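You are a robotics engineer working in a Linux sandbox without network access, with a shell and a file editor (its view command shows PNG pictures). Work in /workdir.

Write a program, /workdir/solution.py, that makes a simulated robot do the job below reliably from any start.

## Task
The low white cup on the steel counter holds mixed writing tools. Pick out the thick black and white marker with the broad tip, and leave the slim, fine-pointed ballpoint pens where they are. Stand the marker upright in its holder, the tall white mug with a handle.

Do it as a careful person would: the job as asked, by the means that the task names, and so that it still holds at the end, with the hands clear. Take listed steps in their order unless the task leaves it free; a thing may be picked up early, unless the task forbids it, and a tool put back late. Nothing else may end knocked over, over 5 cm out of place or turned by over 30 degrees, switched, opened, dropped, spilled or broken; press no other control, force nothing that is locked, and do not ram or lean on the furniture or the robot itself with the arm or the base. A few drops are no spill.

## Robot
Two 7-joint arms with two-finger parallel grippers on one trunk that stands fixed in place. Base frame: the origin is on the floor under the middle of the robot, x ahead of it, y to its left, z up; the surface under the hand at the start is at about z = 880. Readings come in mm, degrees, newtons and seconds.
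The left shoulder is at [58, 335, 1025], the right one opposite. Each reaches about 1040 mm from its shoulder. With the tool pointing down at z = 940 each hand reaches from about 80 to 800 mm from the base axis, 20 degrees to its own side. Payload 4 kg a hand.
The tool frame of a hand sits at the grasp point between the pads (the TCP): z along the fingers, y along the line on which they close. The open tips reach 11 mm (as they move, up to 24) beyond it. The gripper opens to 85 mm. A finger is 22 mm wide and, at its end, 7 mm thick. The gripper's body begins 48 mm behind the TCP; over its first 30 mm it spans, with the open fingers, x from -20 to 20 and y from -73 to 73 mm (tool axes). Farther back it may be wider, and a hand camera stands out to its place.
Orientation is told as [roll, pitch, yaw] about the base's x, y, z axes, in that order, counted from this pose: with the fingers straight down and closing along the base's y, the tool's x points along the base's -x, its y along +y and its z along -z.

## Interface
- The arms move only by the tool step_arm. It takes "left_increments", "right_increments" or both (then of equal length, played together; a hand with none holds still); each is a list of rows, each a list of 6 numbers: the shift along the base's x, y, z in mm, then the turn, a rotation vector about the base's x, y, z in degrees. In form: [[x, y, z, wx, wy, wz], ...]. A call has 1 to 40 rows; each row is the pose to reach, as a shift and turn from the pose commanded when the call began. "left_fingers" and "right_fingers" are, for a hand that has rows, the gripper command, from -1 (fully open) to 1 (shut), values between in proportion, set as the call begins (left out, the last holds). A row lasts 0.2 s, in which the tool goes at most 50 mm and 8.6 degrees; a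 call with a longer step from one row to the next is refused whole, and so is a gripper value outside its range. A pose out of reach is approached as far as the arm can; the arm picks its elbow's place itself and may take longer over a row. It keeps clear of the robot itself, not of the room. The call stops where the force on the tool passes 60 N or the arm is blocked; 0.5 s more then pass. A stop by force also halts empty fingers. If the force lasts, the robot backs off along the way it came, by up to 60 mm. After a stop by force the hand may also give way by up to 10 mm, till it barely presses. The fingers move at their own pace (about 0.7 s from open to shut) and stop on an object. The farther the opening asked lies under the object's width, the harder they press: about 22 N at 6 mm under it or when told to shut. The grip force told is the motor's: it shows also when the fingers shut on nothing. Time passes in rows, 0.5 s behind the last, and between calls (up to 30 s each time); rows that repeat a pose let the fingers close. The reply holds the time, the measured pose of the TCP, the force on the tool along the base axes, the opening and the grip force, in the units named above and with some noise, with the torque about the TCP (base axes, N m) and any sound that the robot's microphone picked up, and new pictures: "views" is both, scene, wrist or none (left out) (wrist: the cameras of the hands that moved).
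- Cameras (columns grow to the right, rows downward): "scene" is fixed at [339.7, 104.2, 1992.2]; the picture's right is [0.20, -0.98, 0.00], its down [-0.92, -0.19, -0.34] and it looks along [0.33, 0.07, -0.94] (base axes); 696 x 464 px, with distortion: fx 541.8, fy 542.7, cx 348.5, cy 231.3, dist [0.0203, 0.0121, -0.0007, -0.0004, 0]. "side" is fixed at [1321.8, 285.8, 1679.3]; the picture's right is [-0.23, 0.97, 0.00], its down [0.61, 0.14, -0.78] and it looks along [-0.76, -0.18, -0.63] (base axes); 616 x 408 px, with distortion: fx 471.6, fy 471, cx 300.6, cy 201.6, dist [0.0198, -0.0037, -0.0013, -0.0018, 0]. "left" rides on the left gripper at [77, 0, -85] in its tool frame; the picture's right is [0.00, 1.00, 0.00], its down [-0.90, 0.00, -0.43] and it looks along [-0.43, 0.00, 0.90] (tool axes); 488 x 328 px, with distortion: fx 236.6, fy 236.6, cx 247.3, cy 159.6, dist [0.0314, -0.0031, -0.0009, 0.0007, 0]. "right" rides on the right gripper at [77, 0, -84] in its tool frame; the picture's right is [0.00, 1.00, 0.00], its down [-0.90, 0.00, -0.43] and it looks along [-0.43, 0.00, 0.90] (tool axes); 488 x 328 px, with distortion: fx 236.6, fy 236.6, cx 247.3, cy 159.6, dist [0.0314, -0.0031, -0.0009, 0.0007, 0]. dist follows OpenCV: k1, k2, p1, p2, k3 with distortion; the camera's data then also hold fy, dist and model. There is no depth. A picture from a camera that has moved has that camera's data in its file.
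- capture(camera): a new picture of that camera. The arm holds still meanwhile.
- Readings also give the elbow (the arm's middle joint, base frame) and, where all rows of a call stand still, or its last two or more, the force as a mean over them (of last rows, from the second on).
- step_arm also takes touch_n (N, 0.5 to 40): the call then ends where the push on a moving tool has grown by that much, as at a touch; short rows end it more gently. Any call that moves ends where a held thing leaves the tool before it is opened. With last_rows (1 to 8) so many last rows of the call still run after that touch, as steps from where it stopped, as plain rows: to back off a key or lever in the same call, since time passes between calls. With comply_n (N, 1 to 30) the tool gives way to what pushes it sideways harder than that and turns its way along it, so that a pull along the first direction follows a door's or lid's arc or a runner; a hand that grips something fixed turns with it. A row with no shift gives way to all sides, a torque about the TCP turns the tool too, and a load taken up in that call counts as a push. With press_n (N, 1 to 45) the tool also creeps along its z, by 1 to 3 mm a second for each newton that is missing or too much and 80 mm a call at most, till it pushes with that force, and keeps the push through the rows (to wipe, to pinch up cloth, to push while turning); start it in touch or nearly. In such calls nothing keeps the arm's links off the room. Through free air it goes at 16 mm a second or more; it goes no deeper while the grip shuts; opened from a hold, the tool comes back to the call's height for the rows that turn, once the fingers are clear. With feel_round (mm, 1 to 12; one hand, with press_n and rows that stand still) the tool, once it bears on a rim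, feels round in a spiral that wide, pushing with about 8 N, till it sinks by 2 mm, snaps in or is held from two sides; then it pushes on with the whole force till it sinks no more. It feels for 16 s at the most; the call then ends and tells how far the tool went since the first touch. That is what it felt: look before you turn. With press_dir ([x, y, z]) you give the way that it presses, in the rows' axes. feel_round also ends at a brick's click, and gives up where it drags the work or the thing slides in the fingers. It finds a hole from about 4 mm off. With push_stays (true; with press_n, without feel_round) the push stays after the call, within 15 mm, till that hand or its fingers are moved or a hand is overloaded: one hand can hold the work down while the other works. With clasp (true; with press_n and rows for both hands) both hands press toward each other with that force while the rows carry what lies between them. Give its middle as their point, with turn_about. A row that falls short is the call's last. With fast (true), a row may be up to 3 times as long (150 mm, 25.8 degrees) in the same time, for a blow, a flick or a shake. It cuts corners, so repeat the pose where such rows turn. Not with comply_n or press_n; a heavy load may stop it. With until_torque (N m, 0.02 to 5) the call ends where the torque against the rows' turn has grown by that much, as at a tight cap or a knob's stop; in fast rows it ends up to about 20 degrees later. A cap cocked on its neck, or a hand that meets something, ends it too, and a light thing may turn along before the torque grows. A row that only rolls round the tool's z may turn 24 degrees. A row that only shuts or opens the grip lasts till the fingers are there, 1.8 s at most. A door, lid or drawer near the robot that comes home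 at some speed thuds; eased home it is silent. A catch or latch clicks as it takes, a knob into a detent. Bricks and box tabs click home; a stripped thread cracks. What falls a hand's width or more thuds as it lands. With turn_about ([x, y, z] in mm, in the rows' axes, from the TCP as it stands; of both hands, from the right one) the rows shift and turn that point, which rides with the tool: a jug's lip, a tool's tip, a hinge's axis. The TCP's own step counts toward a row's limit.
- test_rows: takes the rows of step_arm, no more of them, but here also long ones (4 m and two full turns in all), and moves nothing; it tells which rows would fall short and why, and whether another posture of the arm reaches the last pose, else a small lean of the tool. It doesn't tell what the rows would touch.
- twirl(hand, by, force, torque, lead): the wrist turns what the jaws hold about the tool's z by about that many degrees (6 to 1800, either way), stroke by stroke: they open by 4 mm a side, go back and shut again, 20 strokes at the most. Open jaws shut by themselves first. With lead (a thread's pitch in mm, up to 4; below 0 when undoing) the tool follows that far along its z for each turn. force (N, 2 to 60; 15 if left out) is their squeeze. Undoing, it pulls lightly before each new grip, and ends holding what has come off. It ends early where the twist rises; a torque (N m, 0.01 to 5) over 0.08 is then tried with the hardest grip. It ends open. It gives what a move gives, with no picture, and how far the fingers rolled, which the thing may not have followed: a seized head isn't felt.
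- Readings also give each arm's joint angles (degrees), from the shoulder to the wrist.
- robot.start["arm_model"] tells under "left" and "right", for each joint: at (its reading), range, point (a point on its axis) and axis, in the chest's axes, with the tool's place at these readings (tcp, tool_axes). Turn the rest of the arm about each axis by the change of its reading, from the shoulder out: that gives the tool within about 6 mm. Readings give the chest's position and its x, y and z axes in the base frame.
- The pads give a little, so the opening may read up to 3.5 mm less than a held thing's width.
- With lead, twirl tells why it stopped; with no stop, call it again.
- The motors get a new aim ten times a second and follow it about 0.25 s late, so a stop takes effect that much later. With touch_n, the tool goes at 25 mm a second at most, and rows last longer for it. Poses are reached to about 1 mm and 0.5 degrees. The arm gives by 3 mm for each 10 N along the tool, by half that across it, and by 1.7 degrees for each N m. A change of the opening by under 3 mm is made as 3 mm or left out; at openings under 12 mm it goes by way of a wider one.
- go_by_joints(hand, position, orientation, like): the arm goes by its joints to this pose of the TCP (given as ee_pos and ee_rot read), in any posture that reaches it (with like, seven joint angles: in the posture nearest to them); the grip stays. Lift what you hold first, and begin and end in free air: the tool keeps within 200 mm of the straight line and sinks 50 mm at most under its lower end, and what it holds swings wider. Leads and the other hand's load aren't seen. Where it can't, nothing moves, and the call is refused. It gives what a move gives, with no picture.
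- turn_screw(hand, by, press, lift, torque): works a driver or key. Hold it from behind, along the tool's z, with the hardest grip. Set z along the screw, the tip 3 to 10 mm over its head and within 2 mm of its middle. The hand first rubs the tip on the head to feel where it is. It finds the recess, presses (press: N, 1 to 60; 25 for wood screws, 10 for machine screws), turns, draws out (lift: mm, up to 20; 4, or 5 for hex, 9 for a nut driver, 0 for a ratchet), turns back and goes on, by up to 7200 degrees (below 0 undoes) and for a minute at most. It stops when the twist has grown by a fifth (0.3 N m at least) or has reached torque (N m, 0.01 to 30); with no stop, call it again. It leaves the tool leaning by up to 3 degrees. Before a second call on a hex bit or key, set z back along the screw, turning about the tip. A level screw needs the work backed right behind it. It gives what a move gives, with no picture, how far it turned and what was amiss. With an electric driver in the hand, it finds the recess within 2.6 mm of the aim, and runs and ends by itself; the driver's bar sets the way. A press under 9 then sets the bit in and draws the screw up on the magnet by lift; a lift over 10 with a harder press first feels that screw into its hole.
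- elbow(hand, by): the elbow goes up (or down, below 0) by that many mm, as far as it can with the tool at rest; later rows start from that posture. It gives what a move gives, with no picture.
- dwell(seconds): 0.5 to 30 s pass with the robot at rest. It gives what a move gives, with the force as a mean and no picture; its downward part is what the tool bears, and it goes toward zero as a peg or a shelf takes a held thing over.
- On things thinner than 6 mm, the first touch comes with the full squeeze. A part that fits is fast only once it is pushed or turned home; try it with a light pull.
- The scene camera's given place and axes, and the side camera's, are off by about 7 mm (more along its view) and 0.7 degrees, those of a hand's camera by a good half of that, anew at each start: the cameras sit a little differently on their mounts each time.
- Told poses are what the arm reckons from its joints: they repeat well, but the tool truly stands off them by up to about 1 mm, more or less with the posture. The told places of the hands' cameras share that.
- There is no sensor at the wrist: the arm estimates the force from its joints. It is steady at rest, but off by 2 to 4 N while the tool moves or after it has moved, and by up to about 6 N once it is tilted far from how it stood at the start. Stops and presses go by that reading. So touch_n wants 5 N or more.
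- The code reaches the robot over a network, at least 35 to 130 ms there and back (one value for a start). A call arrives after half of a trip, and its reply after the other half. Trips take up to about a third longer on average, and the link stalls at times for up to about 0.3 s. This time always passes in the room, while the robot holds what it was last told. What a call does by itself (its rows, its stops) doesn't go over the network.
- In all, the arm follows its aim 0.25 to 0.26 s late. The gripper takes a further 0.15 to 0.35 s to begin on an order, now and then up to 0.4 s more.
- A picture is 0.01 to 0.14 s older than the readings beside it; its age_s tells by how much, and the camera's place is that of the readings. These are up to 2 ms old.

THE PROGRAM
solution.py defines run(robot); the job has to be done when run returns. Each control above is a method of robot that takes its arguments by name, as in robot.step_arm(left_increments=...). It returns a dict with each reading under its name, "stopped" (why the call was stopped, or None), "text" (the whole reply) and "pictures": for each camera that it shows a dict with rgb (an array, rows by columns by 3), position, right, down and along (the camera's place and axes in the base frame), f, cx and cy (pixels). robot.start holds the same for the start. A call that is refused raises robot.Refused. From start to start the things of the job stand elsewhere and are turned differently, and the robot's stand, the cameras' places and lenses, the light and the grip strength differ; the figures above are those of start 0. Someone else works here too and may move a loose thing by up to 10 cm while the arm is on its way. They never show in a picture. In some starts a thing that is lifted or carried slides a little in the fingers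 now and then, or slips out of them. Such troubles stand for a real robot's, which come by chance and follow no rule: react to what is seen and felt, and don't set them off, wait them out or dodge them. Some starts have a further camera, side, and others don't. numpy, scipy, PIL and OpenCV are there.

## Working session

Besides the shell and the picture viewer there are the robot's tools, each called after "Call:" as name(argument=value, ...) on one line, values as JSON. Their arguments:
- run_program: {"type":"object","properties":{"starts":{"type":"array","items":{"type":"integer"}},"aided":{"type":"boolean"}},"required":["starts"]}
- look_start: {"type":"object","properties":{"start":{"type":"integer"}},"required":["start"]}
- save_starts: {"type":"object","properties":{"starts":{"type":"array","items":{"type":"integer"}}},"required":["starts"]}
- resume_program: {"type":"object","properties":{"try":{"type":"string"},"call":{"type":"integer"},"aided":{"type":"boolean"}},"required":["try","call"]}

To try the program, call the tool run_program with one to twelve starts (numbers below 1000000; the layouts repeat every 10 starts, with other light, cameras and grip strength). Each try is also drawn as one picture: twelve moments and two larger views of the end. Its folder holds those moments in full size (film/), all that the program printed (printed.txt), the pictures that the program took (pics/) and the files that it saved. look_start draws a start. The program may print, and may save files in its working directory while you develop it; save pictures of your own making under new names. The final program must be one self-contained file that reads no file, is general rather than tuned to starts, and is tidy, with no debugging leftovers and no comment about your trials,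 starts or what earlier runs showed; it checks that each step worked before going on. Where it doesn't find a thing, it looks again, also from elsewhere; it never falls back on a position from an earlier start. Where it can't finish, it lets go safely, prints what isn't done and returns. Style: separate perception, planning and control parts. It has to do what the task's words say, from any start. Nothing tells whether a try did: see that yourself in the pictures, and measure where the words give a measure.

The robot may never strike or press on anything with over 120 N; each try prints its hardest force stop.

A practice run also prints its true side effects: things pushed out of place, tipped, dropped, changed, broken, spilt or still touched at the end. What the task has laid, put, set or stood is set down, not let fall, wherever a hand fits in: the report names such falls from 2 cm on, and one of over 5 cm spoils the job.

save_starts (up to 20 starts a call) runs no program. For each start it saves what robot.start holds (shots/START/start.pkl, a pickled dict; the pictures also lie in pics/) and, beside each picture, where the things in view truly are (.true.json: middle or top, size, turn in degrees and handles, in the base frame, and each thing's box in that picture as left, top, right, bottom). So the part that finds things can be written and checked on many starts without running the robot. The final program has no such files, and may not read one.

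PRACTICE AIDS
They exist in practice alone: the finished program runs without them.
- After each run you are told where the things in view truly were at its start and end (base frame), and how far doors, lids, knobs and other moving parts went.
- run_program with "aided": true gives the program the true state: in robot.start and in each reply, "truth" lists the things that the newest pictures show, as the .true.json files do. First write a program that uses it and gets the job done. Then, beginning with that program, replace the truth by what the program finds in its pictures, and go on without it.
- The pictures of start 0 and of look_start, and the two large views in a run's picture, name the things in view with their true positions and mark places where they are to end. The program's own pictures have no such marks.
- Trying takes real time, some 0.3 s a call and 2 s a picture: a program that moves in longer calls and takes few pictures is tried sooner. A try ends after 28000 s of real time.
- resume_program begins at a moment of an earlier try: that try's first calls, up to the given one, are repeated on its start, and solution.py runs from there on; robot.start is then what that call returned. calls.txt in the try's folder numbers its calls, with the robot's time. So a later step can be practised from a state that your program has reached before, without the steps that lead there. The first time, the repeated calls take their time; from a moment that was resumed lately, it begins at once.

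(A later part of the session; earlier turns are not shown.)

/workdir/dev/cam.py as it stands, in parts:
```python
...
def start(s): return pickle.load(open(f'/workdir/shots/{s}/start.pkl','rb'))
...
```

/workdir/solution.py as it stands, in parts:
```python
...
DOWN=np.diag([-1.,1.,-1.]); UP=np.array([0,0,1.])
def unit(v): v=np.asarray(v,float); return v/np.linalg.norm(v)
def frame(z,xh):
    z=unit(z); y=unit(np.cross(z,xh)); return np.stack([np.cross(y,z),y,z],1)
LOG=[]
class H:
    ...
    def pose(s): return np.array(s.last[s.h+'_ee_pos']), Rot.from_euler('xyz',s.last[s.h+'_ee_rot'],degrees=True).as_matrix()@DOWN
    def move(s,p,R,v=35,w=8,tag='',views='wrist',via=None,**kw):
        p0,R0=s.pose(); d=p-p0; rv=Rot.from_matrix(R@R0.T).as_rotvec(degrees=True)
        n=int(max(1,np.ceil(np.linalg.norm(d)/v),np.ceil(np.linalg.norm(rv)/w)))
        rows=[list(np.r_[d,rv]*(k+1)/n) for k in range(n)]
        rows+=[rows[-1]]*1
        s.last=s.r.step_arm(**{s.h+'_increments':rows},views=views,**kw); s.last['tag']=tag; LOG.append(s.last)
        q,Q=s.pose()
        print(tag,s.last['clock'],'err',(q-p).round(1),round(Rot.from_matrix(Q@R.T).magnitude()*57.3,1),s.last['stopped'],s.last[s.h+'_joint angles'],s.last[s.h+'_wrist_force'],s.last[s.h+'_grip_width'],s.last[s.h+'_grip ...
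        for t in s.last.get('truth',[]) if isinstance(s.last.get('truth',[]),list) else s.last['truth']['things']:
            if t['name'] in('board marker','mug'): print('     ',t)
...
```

View /workdir/dev/m_a.png

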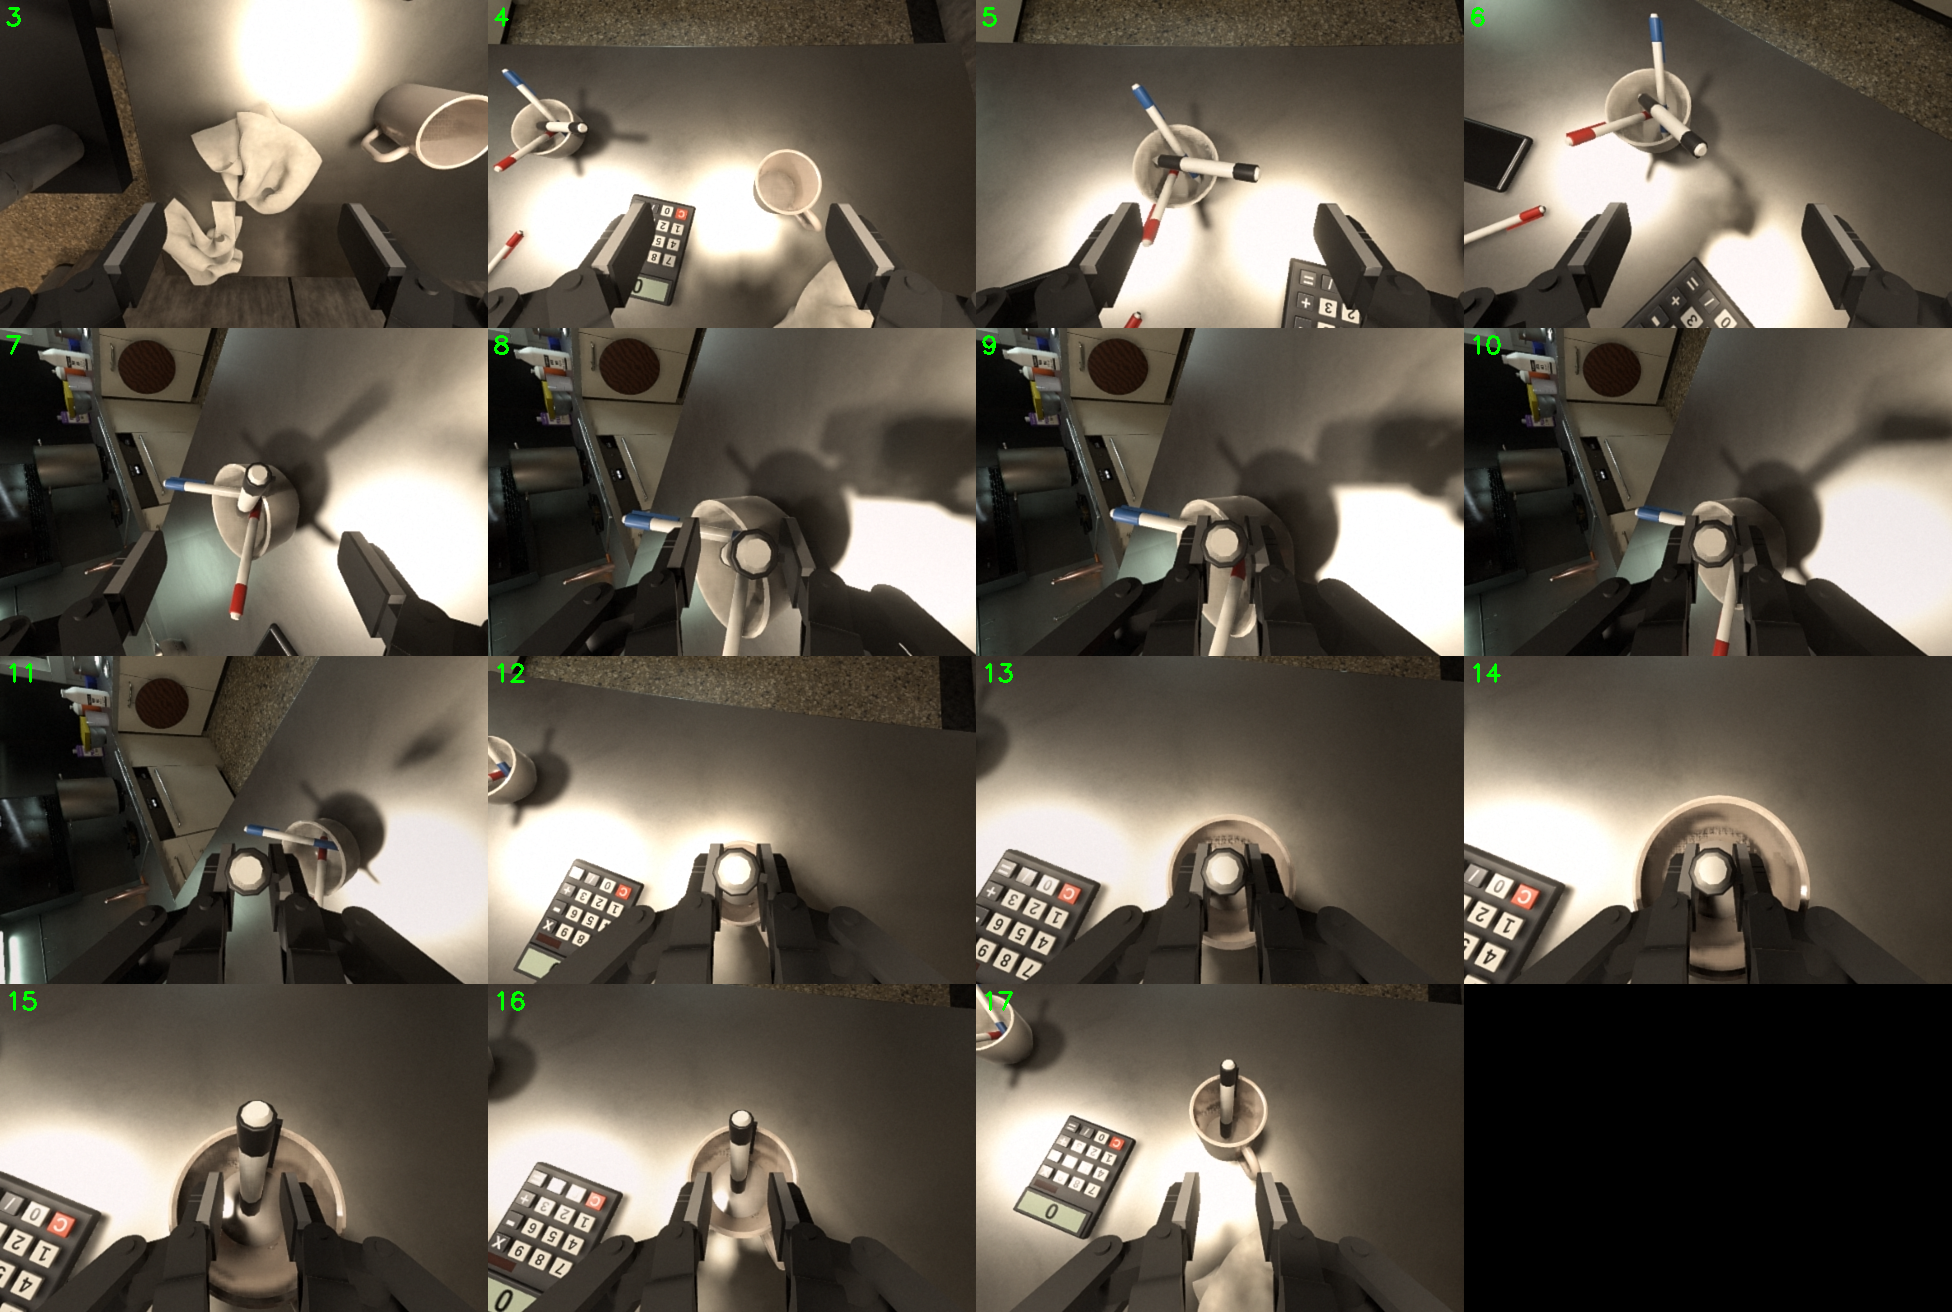

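```bash
cd /workdir; python3 - <<'E'
s=open('solution.py').read()
s=s[:s.index("        print(tag,")]+'''        T=s.last.get('truth',[]); T=T if isinstance(T,list) else T['things']
        out=''
        for t in T:
            if t['name']=='board marker':
                K['mk']=t; out+=f" mk {t['centre']} yaw {t['yaw']} tilt {t['tilt']} z {t['foot_top_z']} inhand {(Q.T@(t['centre']-q)).round()}"
            if t['name']=='mug' and 'top' in t: K['mug']=np.array(t['top']); out+=f" mug {t['top']}"
        print(tag,s.last['clock'],'err',round(np.linalg.norm(q-p)),(s.last['stopped'] or '')[:70],s.last[s.h+'_grip_width'],s.last[s.h+'_grip_force'],out,[l for l in s.last['text'].split('\\n') if 'sound' in l or 'hear' in l])
K={}
def run(robot):
    try: go(robot)
    finally: pickle.dump([robot.start]+LOG,open('log.pkl','wb'))
def go(robot):
    T=robot.start['truth']; T=T if isinstance(T,list) else T['things']
    K['mk']=[t for t in T if t['name']=='board marker'][0]; K['mug']=np.array([t for t in T if t['name']=='mug' and 'top' in t][0]['top'])
    print(K)
    l=H(robot,'left'); l.move(np.array([450,430,1180.]),Rot.from_euler('z',-10,degrees=True).as_matrix()@DOWN,tag='park',views='none')
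    h=H(robot,'right'); p,R=h.pose()
    h.move(np.array([480,-200,1160.]),Rot.from_euler('z',-90,degrees=True).as_matrix()@DOWN,tag='half',views='none')
    Rs=frame([1,0,-1.2],[1,0,0])
    h.move(np.array([650,-150,1180.]),Rs,tag='survey')
    c=np.array(K['mk']['centre'])
    h.move(np.r_[c[:2]-[90,30],1080],Rs,tag='look1')
    c=np.array(K['mk']['centre'])
    h.move(np.r_[c[:2]-[60,110],1060],frame([1,.7,-1.4],[1,.7,0]),tag='look2')
    def grasp():
        mk=K['mk']; yaw=np.radians(mk['yaw']); el=np.radians(33); a=np.array([np.cos(yaw)*np.cos(el),np.sin(yaw)*np.cos(el),np.sin(el)])
        c=np.array(mk['centre'])
        side=unit(np.array([-1,0,.6])-a*(a@[-1,0,.6]))
        z=-(a*np.cos(al)+side*np.sin(al)); return c+a*(70-28),frame(z,a),a,z
    al=np.radians(40)
    g,Rg,a,z=grasp(); h.move(g-z*70,Rg,tag='pre')
    g,Rg,a,z=grasp(); h.move(g-z*70,Rg,tag='pre',views='none',right_fingers=0.0)
    h.move(g,Rg,v=15,tag='at')
    h.move(g,Rg,tag='shut',right_fingers=1.0)
    h.move(g+a*30+UP*20,Rg,v=8,tag='lift1')
    h.move(g+a*60+UP*110,Rg,v=15,tag='lift2')
    f=unit([1,.15,0]); Rp=frame(f*np.sin(al)-UP*np.cos(al),UP)
    h.move(np.r_[(K['mug'][:2]+g[:2])/2,1130],Rp,v=25,w=6,tag='mid')
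    h.move(np.r_[K['mug'][:2]-f[:2]*70,1130],Rp,v=25,w=6,tag='near')
    h.move(np.r_[K['mug'][:2],1130],Rp,v=25,w=6,tag='over')
    mug=K['mug']
    h.move(np.r_[mug[:2]-f[:2]*5,1050],Rp,v=5,tag='in',touch_n=5)
    h.move(np.r_[mug[:2]-f[:2]*5,992],Rp,v=3,tag='down',touch_n=5)
    p,_=h.pose()
    h.move(p,Rp,tag='open',views='none',right_fingers=0.3)
    h.move(p+UP*60-f*20,Rp,v=10,tag='up',views='none')
    h.move(p+UP*120-f*100,Rp,v=20,tag='away')
'''
open('solution.py','w').write(s)
E
```

```text
(no output)
```

Call:
run_program(starts=[0,1,3,4,5,6,7,8,9,10,11,12], aided=true)

```text
start 0: the program ran to its end; ended at 46 s after 19 calls; force stops 0; side effects: none; picture: runs/003_start0/film.png
truly, at the start (base frame, mm): board marker middle [797.0, 84.0, 938.0], turned -103.0 degrees; mug top [646.0, -359.0, 886.0], turned 88.0 degrees; tissue box middle [395.0, 655.0, 924.0], turned -87.0 degrees; tissue box middle [385.0, 518.0, 924.0], turned -86.0 degrees; order book cover middle [555.0, 515.0, 889.0], turned to -0.0 degrees (shut 0.0, open 170.0); order book middle [555.0, 515.0, 884.0], turned -85.0 degrees; dish cloth middle [489.0, -350.0, 898.0], its own corners [[386.0, -305.0, 881.0], [458.0, -349.0, 881.0], [529.0, -341.0, 881.0], [501.0, -260.0, 881.0]], 27% lying open; ballpoint pen middle [515.0, 403.0, 885.0], turned 2.0 degrees; payment notice middle [320.0, 795.0, 929.0], turned -88.0 degrees; mug middle [647.0, -341.0, 936.0], turned 88.0 degrees; steel basin middle [700.0, 720.0, 910.0], turned -90.0 degrees; calculator seven key middle [596.0, -93.0, 899.0], slid to -0.0 (shut 0.0, open 2.0); dish cloth middle [403.0, -528.0, 897.0], its own corners [[413.0, -427.0, 891.0], [433.0, -544.0, 881.0], [363.0, -639.0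, 881.0], [343.0, -427.0, 881.0]], 34% lying open; calculator four key middle [619.0, -98.0, 899.0], slid to -0.0 (shut 0.0, open 2.0); calculator eight key middle [601.0, -69.0, 899.0], slid to -0.0 (shut 0.0, open 2.0); rice cooker lever middle [637.0, 890.0, 990.0], slid to -0.0 (shut 0.0, open 18.0)
truly, at the end (base frame, mm): board marker middle [661.0, -357.0, 953.0], turned 8.0 degrees; mug top [646.0, -359.0, 886.0], turned 88.0 degrees; mug middle [647.0, -341.0, 936.0], turned 88.0 degrees; dish cloth middle [489.0, -350.0, 898.0], its own corners [[386.0, -305.0, 881.0], [458.0, -349.0, 881.0], [529.0, -341.0, 881.0], [501.0, -260.0, 881.0]], 27% lying open; tissue box middle [385.0, 518.0, 924.0], turned -86.0 degrees; dish cloth middle [403.0, -528.0, 897.0], its own corners [[413.0, -427.0, 891.0], [433.0, -544.0, 881.0], [363.0, -639.0, 881.0], [343.0, -427.0, 881.0]], 34% lying open; ballpoint pen middle [515.0, 403.0, 885.0], turned 2.0 degrees; order book cover middle [555.0, 515.0, 889.0], turned to -0.0 degrees (shut 0.0, open 170.0); order book middle [555.0, 515.0, 884.0], turned -85.0 degrees; tissue box middle [395.0, 655.0, 924.0], turned -87.0 degrees; calculator seven key middle [596.0, -93.0, 899.0], slid to -0.0 (shut 0.0, open 2.0); calculator four key middle [619.0, -98.0, 899.0], slid to -0.0 (shut 0.0, open 2.0); calculator one key middle [642.0, -103.0, 899.0], slid to -0.0 (shut 0.0, open 2.0); calculator clear key middle [665.0, -108.0, 899.0], slid to -0.0 (shut 0.0, open 2.0); mobile phone middle [635.0, 290.0, 886.0], turned 18.0 degrees; calculator eight key middle [601.0, -69.0, 899.0], slid to -0.0 (shut 0.0, open 2.0)
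truly, parts that move: order book cover turns from 0 (shut) to 170 (open) degrees: -0 at the start, -0 to -0 on the way, -0 at the end; calculator seven key slides from 0 (shut) to 2 (open) mm: -0 at the start, -0 to -0 on the way, -0 at the end; calculator four key slides from 0 (shut) to 2 (open) mm: -0 at the start, -0 to -0 on the way, -0 at the end; calculator eight key slides from 0 (shut) to 2 (open) mm: -0 at the start, -0 to -0 on the way, -0 at the end; rice cooker lever slides from 0 (shut) to 18 (open) mm: -0 at the start, -0 to -0 on the way, -0 at the end; calculator one key slides from 0 (shut) to 2 (open) mm: -0 at the start, -0 to -0 on the way, -0 at the end; calculator five key slides from 0 (shut) to 2 (open) mm: -0 at the start, -0 to -0 on the way, -0 at the end; calculator nine key slides from 0 (shut) to 2 (open) mm: -0 at the start, -0 to -0 on the way, -0 at the end
0, 886.0] []
survey 8.4 err 1  85.1 0.1  mk [797.0, 84.0, 938.0] yaw -103.0 tilt 42 z [897.0, 980.0] inhand [ -43. -234.  280.] mug [646.0, -359.0, 886.0] []
look1 10.6 err 2  85.1 0.1  mk [797.0, 84.0, 938.0] yaw -103.0 tilt 42 z [897.0, 980.0] inhand [-20. -30. 166.] mug [646.0, -359.0, 886.0] []
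look2 12.3 err 1  85.1 0.1  mk [797.0, 84.0, 938.0] yaw -103.0 tilt 42 z [897.0, 980.0] inhand [  4. -56. 166.] mug [646.0, -359.0, 886.0] []
pre 15.3 err 1  85.1 0.0  mk [797.0, 84.0, 938.0] yaw -103.0 tilt 42 z [897.0, 980.0] inhand [-27.   0. 103.] mug [646.0, -359.0, 886.0] []
pre 16.8 err 0  42.5 0.0  mk [797.0, 84.0, 938.0] yaw -103.0 tilt 42 z [897.0, 980.0] inhand [-27.  -0. 102.] mug [646.0, -359.0, 886.0] []
at 18.6 err 0  42.5 0.1  mk [797.0, 84.0, 938.0] yaw -103.0 tilt 42 z [897.0, 980.0] inhand [-27.  -0.  32.] mug [646.0, -359.0, 886.0] []
shut 20.1 err 0  18.9 22.0  mk [797.0, 84.0, 938.0] yaw -99.0 tilt 41 z [892.0, 984.0] inhand [-27.  -0.  32.] mug [646.0, -359.0, 886.0] []
lift1 22.1 err 1  18.9 21.6  mk [792.0, 58.0, 975.0] yaw -99.0 tilt 41 z [929.0, 1022.0] inhand [-26.   1.  32.] mug [646.0, -359.0, 886.0] []
lift2 24.4 err 1  18.9 21.8  mk [787.0, 35.0, 1080.0] yaw -99.0 tilt 40 z [1034.0, 1126.0] inhand [-27.  -0.  33.] mug [646.0, -359.0, 886.0] []
mid 27.6 err 1  18.9 21.9  mk [718.0, -153.0, 1087.0] yaw 11.0 tilt 87 z [1017.0, 1158.0] inhand [-26.  -1.  33.] mug [646.0, -359.0, 886.0] []
near 30.8 err 1  18.9 22.0  mk [578.0, -369.0, 1089.0] yaw 12.0 tilt 88 z [1019.0, 1160.0] inhand [-27.  -0.  33.] mug [646.0, -359.0, 886.0] []
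over 32.1 err 1  18.9 21.3  mk [646.0, -358.0, 1087.0] yaw 10.0 tilt 87 z [1017.0, 1158.0] inhand [-27.  -1.  32.] mug [646.0, -359.0, 886.0] []
in 36.1 err 0  18.9 21.9  mk [642.0, -359.0, 1009.0] yaw 10.0 tilt 87 z [938.0, 1079.0] inhand [-26.  -1.  32.] mug [646.0, -359.0, 886.0] []
down 40.9 err 6 stopped in row 21 (right hand): the force on the tool changed by as mu 18.9 22.2  mk [642.0, -359.0, 956.0] yaw 11.0 tilt 88 z [885.0, 1027.0] inhand [-26.  -1.  33.] mug [646.0, -359.0, 886.0] []
open 41.9 err 0  29.6 0.1  mk [661.0, -357.0, 953.0] yaw 8.0 tilt 74 z [883.0, 1023.0] inhand [-13.   0.  48.] mug [646.0, -359.0, 886.0] []
up 44.0 err 1  29.2 0.0  mk [661.0, -357.0, 953.0] yaw 8.0 tilt 74 z [883.0, 1023.0] inhand [-36.  -1. 106.] mug [646.0, -359.0, 886.0] []
away 46.0 err 1  29.2 0.0  mk [661.0, -357.0, 953.0] yaw 8.0 tilt 74 z [883.0, 1023.0] inhand [-13.   1. 204.] mug [646.0, -359.0, 886.0] []

start 1: the program ran to its end; ended at 49 s after 19 calls; force stops 0; side effects: none; picture: runs/003_start1/film.png
truly, at the start (base frame, mm): board marker middle [797.0, 184.0, 938.0], turned -103.0 degrees; mug top [700.0, -205.0, 886.0], turned 179.0 degrees; dish cloth middle [489.0, -250.0, 898.0], its own corners [[386.0, -205.0, 881.0], [458.0, -249.0, 881.0], [529.0, -241.0, 881.0], [501.0, -160.0, 881.0]], 27% lying open; calculator times key middle [611.0, 78.0, 899.0], slid to -0.0 (shut 0.0, open 2.0); ballpoint pen middle [579.0, 289.0, 885.0], turned -32.0 degrees; calculator nine key middle [606.0, 54.0, 899.0], slid to -0.0 (shut 0.0, open 2.0); calculator eight key middle [601.0, 31.0, 899.0], slid to -0.0 (shut 0.0, open 2.0); calculator minus key middle [634.0, 73.0, 899.0], slid to -0.0 (shut 0.0, open 2.0); calculator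 seven key middle [596.0, 7.0, 899.0], slid to -0.0 (shut 0.0, open 2.0); calculator six key middle [629.0, 49.0, 899.0], slid to -0.0 (shut 0.0, open 2.0); calculator middle [615.0, 40.0, 890.0], turned 78.0 degrees; calculator five key middle [624.0, 26.0, 899.0], slid to -0.0 (shut 0.0, open 2.0); calculator plus key middle [657.0, 68.0, 899.0], slid to -0.0 (shut 0.0, open 2.0); dish cloth middle [403.0, -428.0, 897.0], its own corners [[413.0, -327.0, 891.0], [433.0, -444.0, 881.0], [363.0, -539.0, 881.0], [343.0, -327.0, 881.0]], 34% lying open; calculator four key middle [619.0, 2.0, 899.0], slid to -0.0 (shut 0.0, open 2.0); calculator three key middle [652.0, 44.0, 899.0], slid to -0.0 (shut 0.0, open 2.0)
truly, at the end (base frame, mm): board marker middle [715.0, -206.0, 953.0], turned -2.0 degrees; mug top [700.0, -205.0, 886.0], turned 179.0 degrees; mug middle [681.0, -205.0, 936.0], turned 179.0 degrees; dish cloth middle [489.0, -250.0, 898.0], its own corners [[386.0, -205.0, 881.0], [458.0, -249.0, 881.0], [529.0, -241.0, 881.0], [501.0, -160.0, 881.0]], 27% lying open; calculator one key middle [642.0, -3.0, 899.0], slid to -0.0 (shut 0.0, open 2.0); ballpoint pen middle [515.0, 503.0, 885.0], turned 2.0 degrees; calculator clear key middle [665.0, -8.0, 899.0], slid to -0.0 (shut 0.0, open 2.0); calculator four key middle [619.0, 2.0, 899.0], slid to -0.0 (shut 0.0, open 2.0); calculator seven key middle [596.0, 7.0, 899.0], slid to -0.0 (shut 0.0, open 2.0); calculator two key middle [647.0, 21.0, 899.0], slid to -0.0 (shut 0.0, open 2.0); calculator zero key middle [670.0, 16.0, 899.0], slid to -0.0 (shut 0.0, open 2.0); calculator five key middle [624.0, 26.0, 899.0], slid to -0.0 (shut 0.0, open 2.0); tissue box middle [385.0, 618.0, 924.0], turned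 -86.0 degrees; calculator eight key middle [601.0, 31.0, 899.0], slid to -0.0 (shut 0.0, open 2.0); calculator three key middle [652.0, 44.0, 899.0], slid to -0.0 (shut 0.0, open 2.0); calculator middle [615.0, 40.0, 890.0], turned 78.0 degrees
truly, parts that move: calculator times key slides from 0 (shut) to 2 (open) mm: -0 at the start, -0 to -0 on the way, -0 at the end; calculator nine key slides from 0 (shut) to 2 (open) mm: -0 at the start, -0 to -0 on the way, -0 at the end; calculator eight key slides from 0 (shut) to 2 (open) mm: -0 at the start, -0 to -0 on the way, -0 at the end; calculator minus key slides from 0 (shut) to 2 (open) mm: -0 at the start, -0 to -0 on the way, -0 at the end; calculator seven key slides from 0 (shut) to 2 (open) mm: -0 at the start, -0 to -0 on the way, -0 at the end; calculator six key slides from 0 (shut) to 2 (open) mm: -0 at the start, -0 to -0 on the way, -0 at the end; calculator five key slides from 0 (shut) to 2 (open) mm: -0 at the start, -0 to -0 on the way, -0 at the end; calculator plus key slides from 0 (shut) to 2 (open) mm: -0 at the start, -0 to -0 on the way, -0 at the end
]
survey 10.3 err 1  85.1 0.0  mk [797.0, 184.0, 938.0] yaw -103.0 tilt 42 z [897.0, 980.0] inhand [ -42. -333.  280.] mug [700.0, -205.0, 886.0] []
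look1 13.1 err 1  85.1 0.0  mk [797.0, 184.0, 938.0] yaw -103.0 tilt 42 z [897.0, 980.0] inhand [-20. -31. 166.] mug [700.0, -205.0, 886.0] []
look2 15.1 err 1  85.1 0.0  mk [797.0, 184.0, 938.0] yaw -103.0 tilt 42 z [897.0, 980.0] inhand [  4. -56. 167.] mug [700.0, -205.0, 886.0] []
pre 18.1 err 1  85.1 0.0  mk [797.0, 184.0, 938.0] yaw -103.0 tilt 42 z [897.0, 980.0] inhand [-26.   1. 102.] mug [700.0, -205.0, 886.0] []
pre 19.6 err 1  42.4 0.2  mk [797.0, 184.0, 938.0] yaw -103.0 tilt 42 z [897.0, 980.0] inhand [-28.  -1. 102.] mug [700.0, -205.0, 886.0] []
at 21.4 err 0  42.4 0.1  mk [797.0, 184.0, 938.0] yaw -103.0 tilt 42 z [897.0, 980.0] inhand [-27.  -0.  32.] mug [700.0, -205.0, 886.0] []
shut 22.9 err 1  18.9 44.2  mk [798.0, 185.0, 939.0] yaw -100.0 tilt 40 z [893.0, 985.0] inhand [-27.  -1.  33.] mug [700.0, -205.0, 886.0] []
lift1 25.0 err 1  18.9 44.0  mk [792.0, 160.0, 974.0] yaw -99.0 tilt 40 z [928.0, 1020.0] inhand [-27.  -1.  33.] mug [700.0, -205.0, 886.0] []
lift2 27.4 err 0  18.9 43.3  mk [787.0, 135.0, 1081.0] yaw -99.0 tilt 40 z [1035.0, 1127.0] inhand [-26.  -1.  33.] mug [700.0, -205.0, 886.0] []
mid 30.6 err 1  18.9 43.9  mk [745.0, -27.0, 1088.0] yaw 10.0 tilt 87 z [1018.0, 1159.0] inhand [-26.  -0.  33.] mug [700.0, -205.0, 886.0] []
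near 33.2 err 1  18.9 44.2  mk [632.0, -214.0, 1089.0] yaw 9.0 tilt 87 z [1019.0, 1160.0] inhand [-26.  -1.  33.] mug [700.0, -205.0, 886.0] []
over 34.7 err 1  18.9 43.8  mk [702.0, -205.0, 1088.0] yaw 17.0 tilt 88 z [1017.0, 1158.0] inhand [-26.  -1.  32.] mug [700.0, -205.0, 886.0] []
in 38.7 err 0  18.9 43.8  mk [696.0, -205.0, 1009.0] yaw 9.0 tilt 87 z [938.0, 1079.0] inhand [-26.  -0.  32.] mug [700.0, -205.0, 886.0] []
down 43.5 err 6 stopped in row 21 (right hand): the force on the tool changed by as mu 18.9 43.4  mk [696.0, -205.0, 956.0] yaw 10.0 tilt 87 z [885.0, 1027.0] inhand [-26.  -0.  33.] mug [700.0, -205.0, 886.0] []
open 44.5 err 0  30.1 0.1  mk [715.0, -206.0, 953.0] yaw -2.0 tilt 73 z [883.0, 1022.0] inhand [-13.   4.  47.] mug [700.0, -205.0, 886.0] []
up 46.7 err 0  30.1 0.0  mk [715.0, -206.0, 953.0] yaw -2.0 tilt 73 z [883.0, 1022.0] inhand [-37.   3. 106.] mug [700.0, -205.0, 886.0] []
away 48.5 err 1  30.1 0.1  mk [715.0, -206.0, 953.0] yaw -2.0 tilt 73 z [883.0, 1022.0] inhand [-14.   2. 203.] mug [700.0, -205.0, 886.0] []

start 3: the program ran to its end; ended at 48 s after 19 calls; force stops 0; side effects: none; picture: runs/003_start3/film.png
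truly, at the start (base frame, mm): board marker middle [847.0, 84.0, 938.0], turned -103.0 degrees; mug top [745.0, -259.0, 886.0], turned -10.0 degrees; ballpoint pen middle [629.0, 189.0, 885.0], turned -32.0 degrees; ballpoint pen middle [565.0, 403.0, 885.0], turned 2.0 degrees; calculator times key middle [661.0, -22.0, 899.0], slid to -0.0 (shut 0.0, open 2.0); mobile phone middle [685.0, 290.0, 886.0], turned 18.0 degrees; calculator nine key middle [656.0, -46.0, 899.0], slid to -0.0 (shut 0.0, open 2.0); calculator minus key middle [684.0, -27.0, 899.0], slid to -0.0 (shut 0.0, open 2.0); calculator eight key middle [651.0, -69.0, 899.0], slid to -0.0 (shut 0.0, open 2.0); calculator middle [665.0, -60.0, 890.0], turned 78.0 degrees; calculator six key middle [679.0, -51.0, 899.0], slid to -0.0 (shut 0.0, open 2.0); calculator seven key middle [646.0, -93.0, 899.0], slid to -0.0 (shut 0.0, open 2.0); calculator plus key middle [707.0, -32.0, 899.0], slid to -0.0 (shut 0.0, open 2.0); dish cloth middle [539.0, -350.0, 898.0], its own corners [[436.0, -305.0, 881.0], [508.0, -349.0, 881.0], [579.0, -341.0, 881.0], [551.0, -260.0, 881.0]], 27% lying open; calculator five key middle [674.0, -74.0, 899.0], slid to -0.0 (shut 0.0, open 2.0); calculator three key middle [702.0, -56.0, 899.0], slid to -0.0 (shut 0.0, open 2.0)
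truly, at the end (base frame, mm): board marker middle [759.0, -255.0, 953.0], turned 10.0 degrees; mug top [745.0, -259.0, 886.0], turned -10.0 degrees; mug middle [763.0, -262.0, 936.0], turned -10.0 degrees; dish cloth middle [539.0, -350.0, 898.0], its own corners [[436.0, -305.0, 881.0], [508.0, -349.0, 881.0], [579.0, -341.0, 881.0], [551.0, -260.0, 881.0]], 27% lying open; tissue box middle [435.0, 518.0, 924.0], turned -86.0 degrees; calculator four key middle [669.0, -98.0, 899.0], slid to -0.0 (shut 0.0, open 2.0); calculator one key middle [692.0, -103.0, 899.0], slid to -0.0 (shut 0.0, open 2.0); calculator seven key middle [646.0, -93.0, 899.0], slid to -0.0 (shut 0.0, open 2.0); calculator clear key middle [715.0, -108.0, 899.0], slid to -0.0 (shut 0.0, open 2.0); calculator five key middle [674.0, -74.0, 899.0], slid to -0.0 (shut 0.0, open 2.0); calculator two key middle [697.0, -79.0, 899.0], slid to -0.0 (shut 0.0, open 2.0); calculator eight key middle [651.0, -69.0, 899.0], slid to -0.0 (shut 0.0, open 2.0); calculator zero key middle [720.0, -84.0, 899.0], slid to -0.0 (shut 0.0, open 2.0); calculator six key middle [679.0, -51.0, 899.0], slid to -0.0 (shut 0.0, open 2.0); calculator three key middle [702.0, -56.0, 899.0], slid to -0.0 (shut 0.0, open 2.0); calculator middle [665.0, -60.0, 890.0], turned 78.0 degrees
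truly, parts that move: calculator times key slides from 0 (shut) to 2 (open) mm: -0 at the start, -0 to -0 on the way, -0 at the end; calculator nine key slides from 0 (shut) to 2 (open) mm: -0 at the start, -0 to -0 on the way, -0 at the end; calculator minus key slides from 0 (shut) to 2 (open) mm: -0 at the start, -0 to -0 on the way, -0 at the end; calculator eight key slides from 0 (shut) to 2 (open) mm: -0 at the start, -0 to -0 on the way, -0 at the end; calculator six key slides from 0 (shut) to 2 (open) mm: -0 at the start, -0 to -0 on the way, -0 at the end; calculator seven key slides from 0 (shut) to 2 (open) mm: -0 at the start, -0 to -0 on the way, -0 at the end; calculator plus key slides from 0 (shut) to 2 (open) mm: -0 at the start, -0 to -0 on the way, -0 at the end; calculator five key slides from 0 (shut) to 2 (open) mm: -0 at the start, -0 to -0 on the way, -0 at the end
.0, 938.0], 'size': [140.0, 18.0, 16.0], 'yaw': -103.0, 'tilt': 42, 'foot_top_z': [897.0, 980.0]}, 'mug': array([ 745., -259.,  886.])}
park 3.0 err 1  85.2 0.0  mk [847.0, 84.0, 938.0] yaw -103.0 tilt 42 z [897.0, 980.0] inhand [-450. -274.  243.] mug [745.0, -259.0, 886.0] []
half 6.2 err 1  85.2 0.0  mk [847.0, 84.0, 938.0] yaw -103.0 tilt 42 z [897.0, 980.0] inhand [286. 367. 219.] mug [745.0, -259.0, 886.0] []
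survey 9.6 err 1  85.2 0.1  mk [847.0, 84.0, 938.0] yaw -103.0 tilt 42 z [897.0, 980.0] inhand [  -4. -235.  312.] []
look1 12.0 err 1  85.2 0.1  mk [847.0, 84.0, 938.0] yaw -103.0 tilt 42 z [897.0, 980.0] inhand [-21. -30. 166.] []
look2 13.8 err 1  85.2 0.0  mk [847.0, 84.0, 938.0] yaw -103.0 tilt 42 z [897.0, 980.0] inhand [  4. -56. 166.] []
pre 16.8 err 1  85.2 0.0  mk [847.0, 84.0, 938.0] yaw -103.0 tilt 42 z [897.0, 980.0] inhand [-27.   1. 103.] []
pre 18.3 err 1  43.2 0.0  mk [847.0, 84.0, 938.0] yaw -103.0 tilt 42 z [897.0, 980.0] inhand [-26.  -1. 102.] []
at 20.1 err 1  43.2 0.0  mk [847.0, 84.0, 938.0] yaw -103.0 tilt 42 z [897.0, 980.0] inhand [-28.   0.  32.] []
shut 21.6 err 1  18.5 32.2  mk [848.0, 85.0, 938.0] yaw -99.0 tilt 39 z [892.0, 985.0] inhand [-27.  -0.  33.] []
lift1 23.6 err 0  18.5 31.3  mk [843.0, 60.0, 973.0] yaw -99.0 tilt 39 z [927.0, 1019.0] inhand [-27.  -0.  34.] []
lift2 26.0 err 1  18.5 32.3  mk [837.0, 36.0, 1081.0] yaw -99.0 tilt 39 z [1035.0, 1127.0] inhand [-27.  -1.  34.] []
mid 29.2 err 1  18.5 31.8  mk [793.0, -104.0, 1087.0] yaw 8.0 tilt 87 z [1016.0, 1157.0] inhand [-26.  -0.  33.] []
near 31.8 err 1  18.5 32.4  mk [676.0, -269.0, 1087.0] yaw 6.0 tilt 87 z [1017.0, 1158.0] inhand [-27.  -0.  34.] mug [745.0, -259.0, 886.0] []
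over 33.2 err 1  18.5 32.1  mk [747.0, -258.0, 1087.0] yaw 16.0 tilt 88 z [1016.0, 1157.0] inhand [-27.  -1.  33.] []
in 37.2 err 1  18.5 31.6  mk [741.0, -259.0, 1007.0] yaw 7.0 tilt 87 z [936.0, 1078.0] inhand [-27.  -1.  34.] []
down 42.0 err 7 stopped in row 21 (right hand): the force on the tool changed by as mu 18.5 31.6  mk [741.0, -259.0, 956.0] yaw 8.0 tilt 87 z [885.0, 1027.0] inhand [-27.  -0.  33.] []
open 43.5 err 0  30.0 0.0  mk [759.0, -255.0, 953.0] yaw 10.0 tilt 76 z [883.0, 1023.0] inhand [-15.  -2.  47.] []
up 45.7 err 1  30.0 0.0  mk [759.0, -255.0, 953.0] yaw 10.0 tilt 76 z [883.0, 1023.0] inhand [-37.  -2. 106.] []
away 47.8 err 1  30.0 0.1  mk [759.0, -255.0, 953.0] yaw 10.0 tilt 76 z [883.0, 1023.0] inhand [-16.  -2. 204.] mug [745.0, -259.0, 886.0] []

start 4: the program ran to its end; ended at 48 s after 19 calls; force stops 0; side effects: pen a was pushed out of place; picture: runs/003_start4/film.png
truly, at the start (base frame, mm): board marker middle [797.0, 134.0, 938.0], turned -103.0 degrees; mug top [674.0, -248.0, 886.0], turned 96.0 degrees; dish cloth middle [489.0, -300.0, 898.0], its own corners [[386.0, -255.0, 881.0], [458.0, -299.0, 881.0], [529.0, -291.0, 881.0], [501.0, -210.0, 881.0]], 27% lying open; calculator seven key middle [596.0, -43.0, 899.0], slid to -0.0 (shut 0.0, open 2.0); mug middle [672.0, -230.0, 936.0], turned 96.0 degrees; calculator four key middle [619.0, -48.0, 899.0], slid to -0.0 (shut 0.0, open 2.0); calculator eight key middle [601.0, -19.0, 899.0], slid to -0.0 (shut 0.0, open 2.0); calculator one key middle [642.0, -53.0, 899.0], slid to -0.0 (shut 0.0, open 2.0); calculator five key middle [624.0, -24.0, 899.0], slid to -0.0 (shut 0.0, open 2.0); calculator nine key middle [606.0, 4.0, 899.0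], slid to -0.0 (shut 0.0, open 2.0); calculator middle [615.0, -10.0, 890.0], turned 78.0 degrees; calculator two key middle [647.0, -29.0, 899.0], slid to -0.0 (shut 0.0, open 2.0); calculator clear key middle [665.0, -58.0, 899.0], slid to -0.0 (shut 0.0, open 2.0); calculator six key middle [629.0, -1.0, 899.0], slid to -0.0 (shut 0.0, open 2.0); calculator times key middle [611.0, 28.0, 899.0], slid to -0.0 (shut 0.0, open 2.0); calculator zero key middle [670.0, -34.0, 899.0], slid to -0.0 (shut 0.0, open 2.0)
truly, at the end (base frame, mm): board marker middle [688.0, -244.0, 953.0], turned 14.0 degrees; mug top [674.0, -248.0, 886.0], turned 97.0 degrees; mug middle [672.0, -230.0, 936.0], turned 97.0 degrees; dish cloth middle [489.0, -300.0, 898.0], its own corners [[386.0, -255.0, 881.0], [458.0, -299.0, 881.0], [529.0, -291.0, 881.0], [501.0, -210.0, 881.0]], 27% lying open; tissue box middle [385.0, 568.0, 924.0], turned -86.0 degrees; ballpoint pen middle [515.0, 453.0, 885.0], turned 2.0 degrees; calculator four key middle [619.0, -48.0, 899.0], slid to -0.0 (shut 0.0, open 2.0); calculator seven key middle [596.0, -43.0, 899.0], slid to -0.0 (shut 0.0, open 2.0); calculator one key middle [642.0, -53.0, 899.0], slid to -0.0 (shut 0.0, open 2.0); calculator clear key middle [665.0, -58.0, 899.0], slid to -0.0 (shut 0.0, open 2.0); calculator five key middle [624.0, -24.0, 899.0], slid to -0.0 (shut 0.0, open 2.0); calculator eight key middle [601.0, -19.0, 899.0], slid to -0.0 (shut 0.0, open 2.0); calculator two key middle [647.0, -29.0, 899.0], slid to -0.0 (shut 0.0, open 2.0); calculator zero key middle [670.0, -34.0, 899.0], slid to -0.0 (shut 0.0, open 2.0); order book cover middle [555.0, 565.0, 889.0], turned to -0.0 degrees (shut 0.0, open 170.0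); order book middle [555.0, 565.0, 884.0], turned -85.0 degrees
truly, parts that move: calculator seven key slides from 0 (shut) to 2 (open) mm: -0 at the start, -0 to -0 on the way, -0 at the end; calculator four key slides from 0 (shut) to 2 (open) mm: -0 at the start, -0 to -0 on the way, -0 at the end; calculator eight key slides from 0 (shut) to 2 (open) mm: -0 at the start, -0 to -0 on the way, -0 at the end; calculator one key slides from 0 (shut) to 2 (open) mm: -0 at the start, -0 to -0 on the way, -0 at the end; calculator five key slides from 0 (shut) to 2 (open) mm: -0 at the start, -0 to -0 on the way, -0 at the end; calculator nine key slides from 0 (shut) to 2 (open) mm: -0 at the start, -0 to -0 on the way, -0 at the end; calculator two key slides from 0 (shut) to 2 (open) mm: -0 at the start, -0 to -0 on the way, -0 at the end; calculator clear key slides from 0 (shut) to 2 (open) mm: -0 at the start, -0 to -0 on the way, -0 at the end
[]
survey 10.2 err 1  85.0 0.0  mk [797.0, 134.0, 938.0] yaw -103.0 tilt 42 z [897.0, 980.0] inhand [ -42. -283.  282.] mug [674.0, -248.0, 886.0] []
look1 12.7 err 1  85.0 0.0  mk [797.0, 134.0, 938.0] yaw -103.0 tilt 42 z [897.0, 980.0] inhand [-21. -31. 166.] mug [674.0, -248.0, 886.0] []
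look2 14.5 err 1  85.0 0.0  mk [797.0, 134.0, 938.0] yaw -103.0 tilt 42 z [897.0, 980.0] inhand [  4. -56. 166.] mug [674.0, -248.0, 886.0] []
pre 17.6 err 1  85.0 0.1  mk [797.0, 134.0, 938.0] yaw -103.0 tilt 42 z [897.0, 980.0] inhand [-26.   1. 103.] mug [674.0, -248.0, 886.0] []
pre 19.1 err 1  43.0 0.0  mk [797.0, 134.0, 938.0] yaw -103.0 tilt 42 z [897.0, 980.0] inhand [-28.  -0. 101.] mug [674.0, -248.0, 886.0] []
at 21.0 err 0  43.0 0.1  mk [797.0, 134.0, 938.0] yaw -103.0 tilt 42 z [897.0, 980.0] inhand [-27.  -0.  32.] mug [674.0, -248.0, 886.0] []
shut 22.4 err 0  18.9 29.5  mk [798.0, 134.0, 938.0] yaw -98.0 tilt 41 z [891.0, 984.0] inhand [-26.  -0.  33.] mug [674.0, -248.0, 886.0] []
lift1 24.4 err 1  18.9 29.9  mk [792.0, 110.0, 973.0] yaw -99.0 tilt 41 z [926.0, 1019.0] inhand [-26.  -0.  33.] mug [674.0, -248.0, 886.0] []
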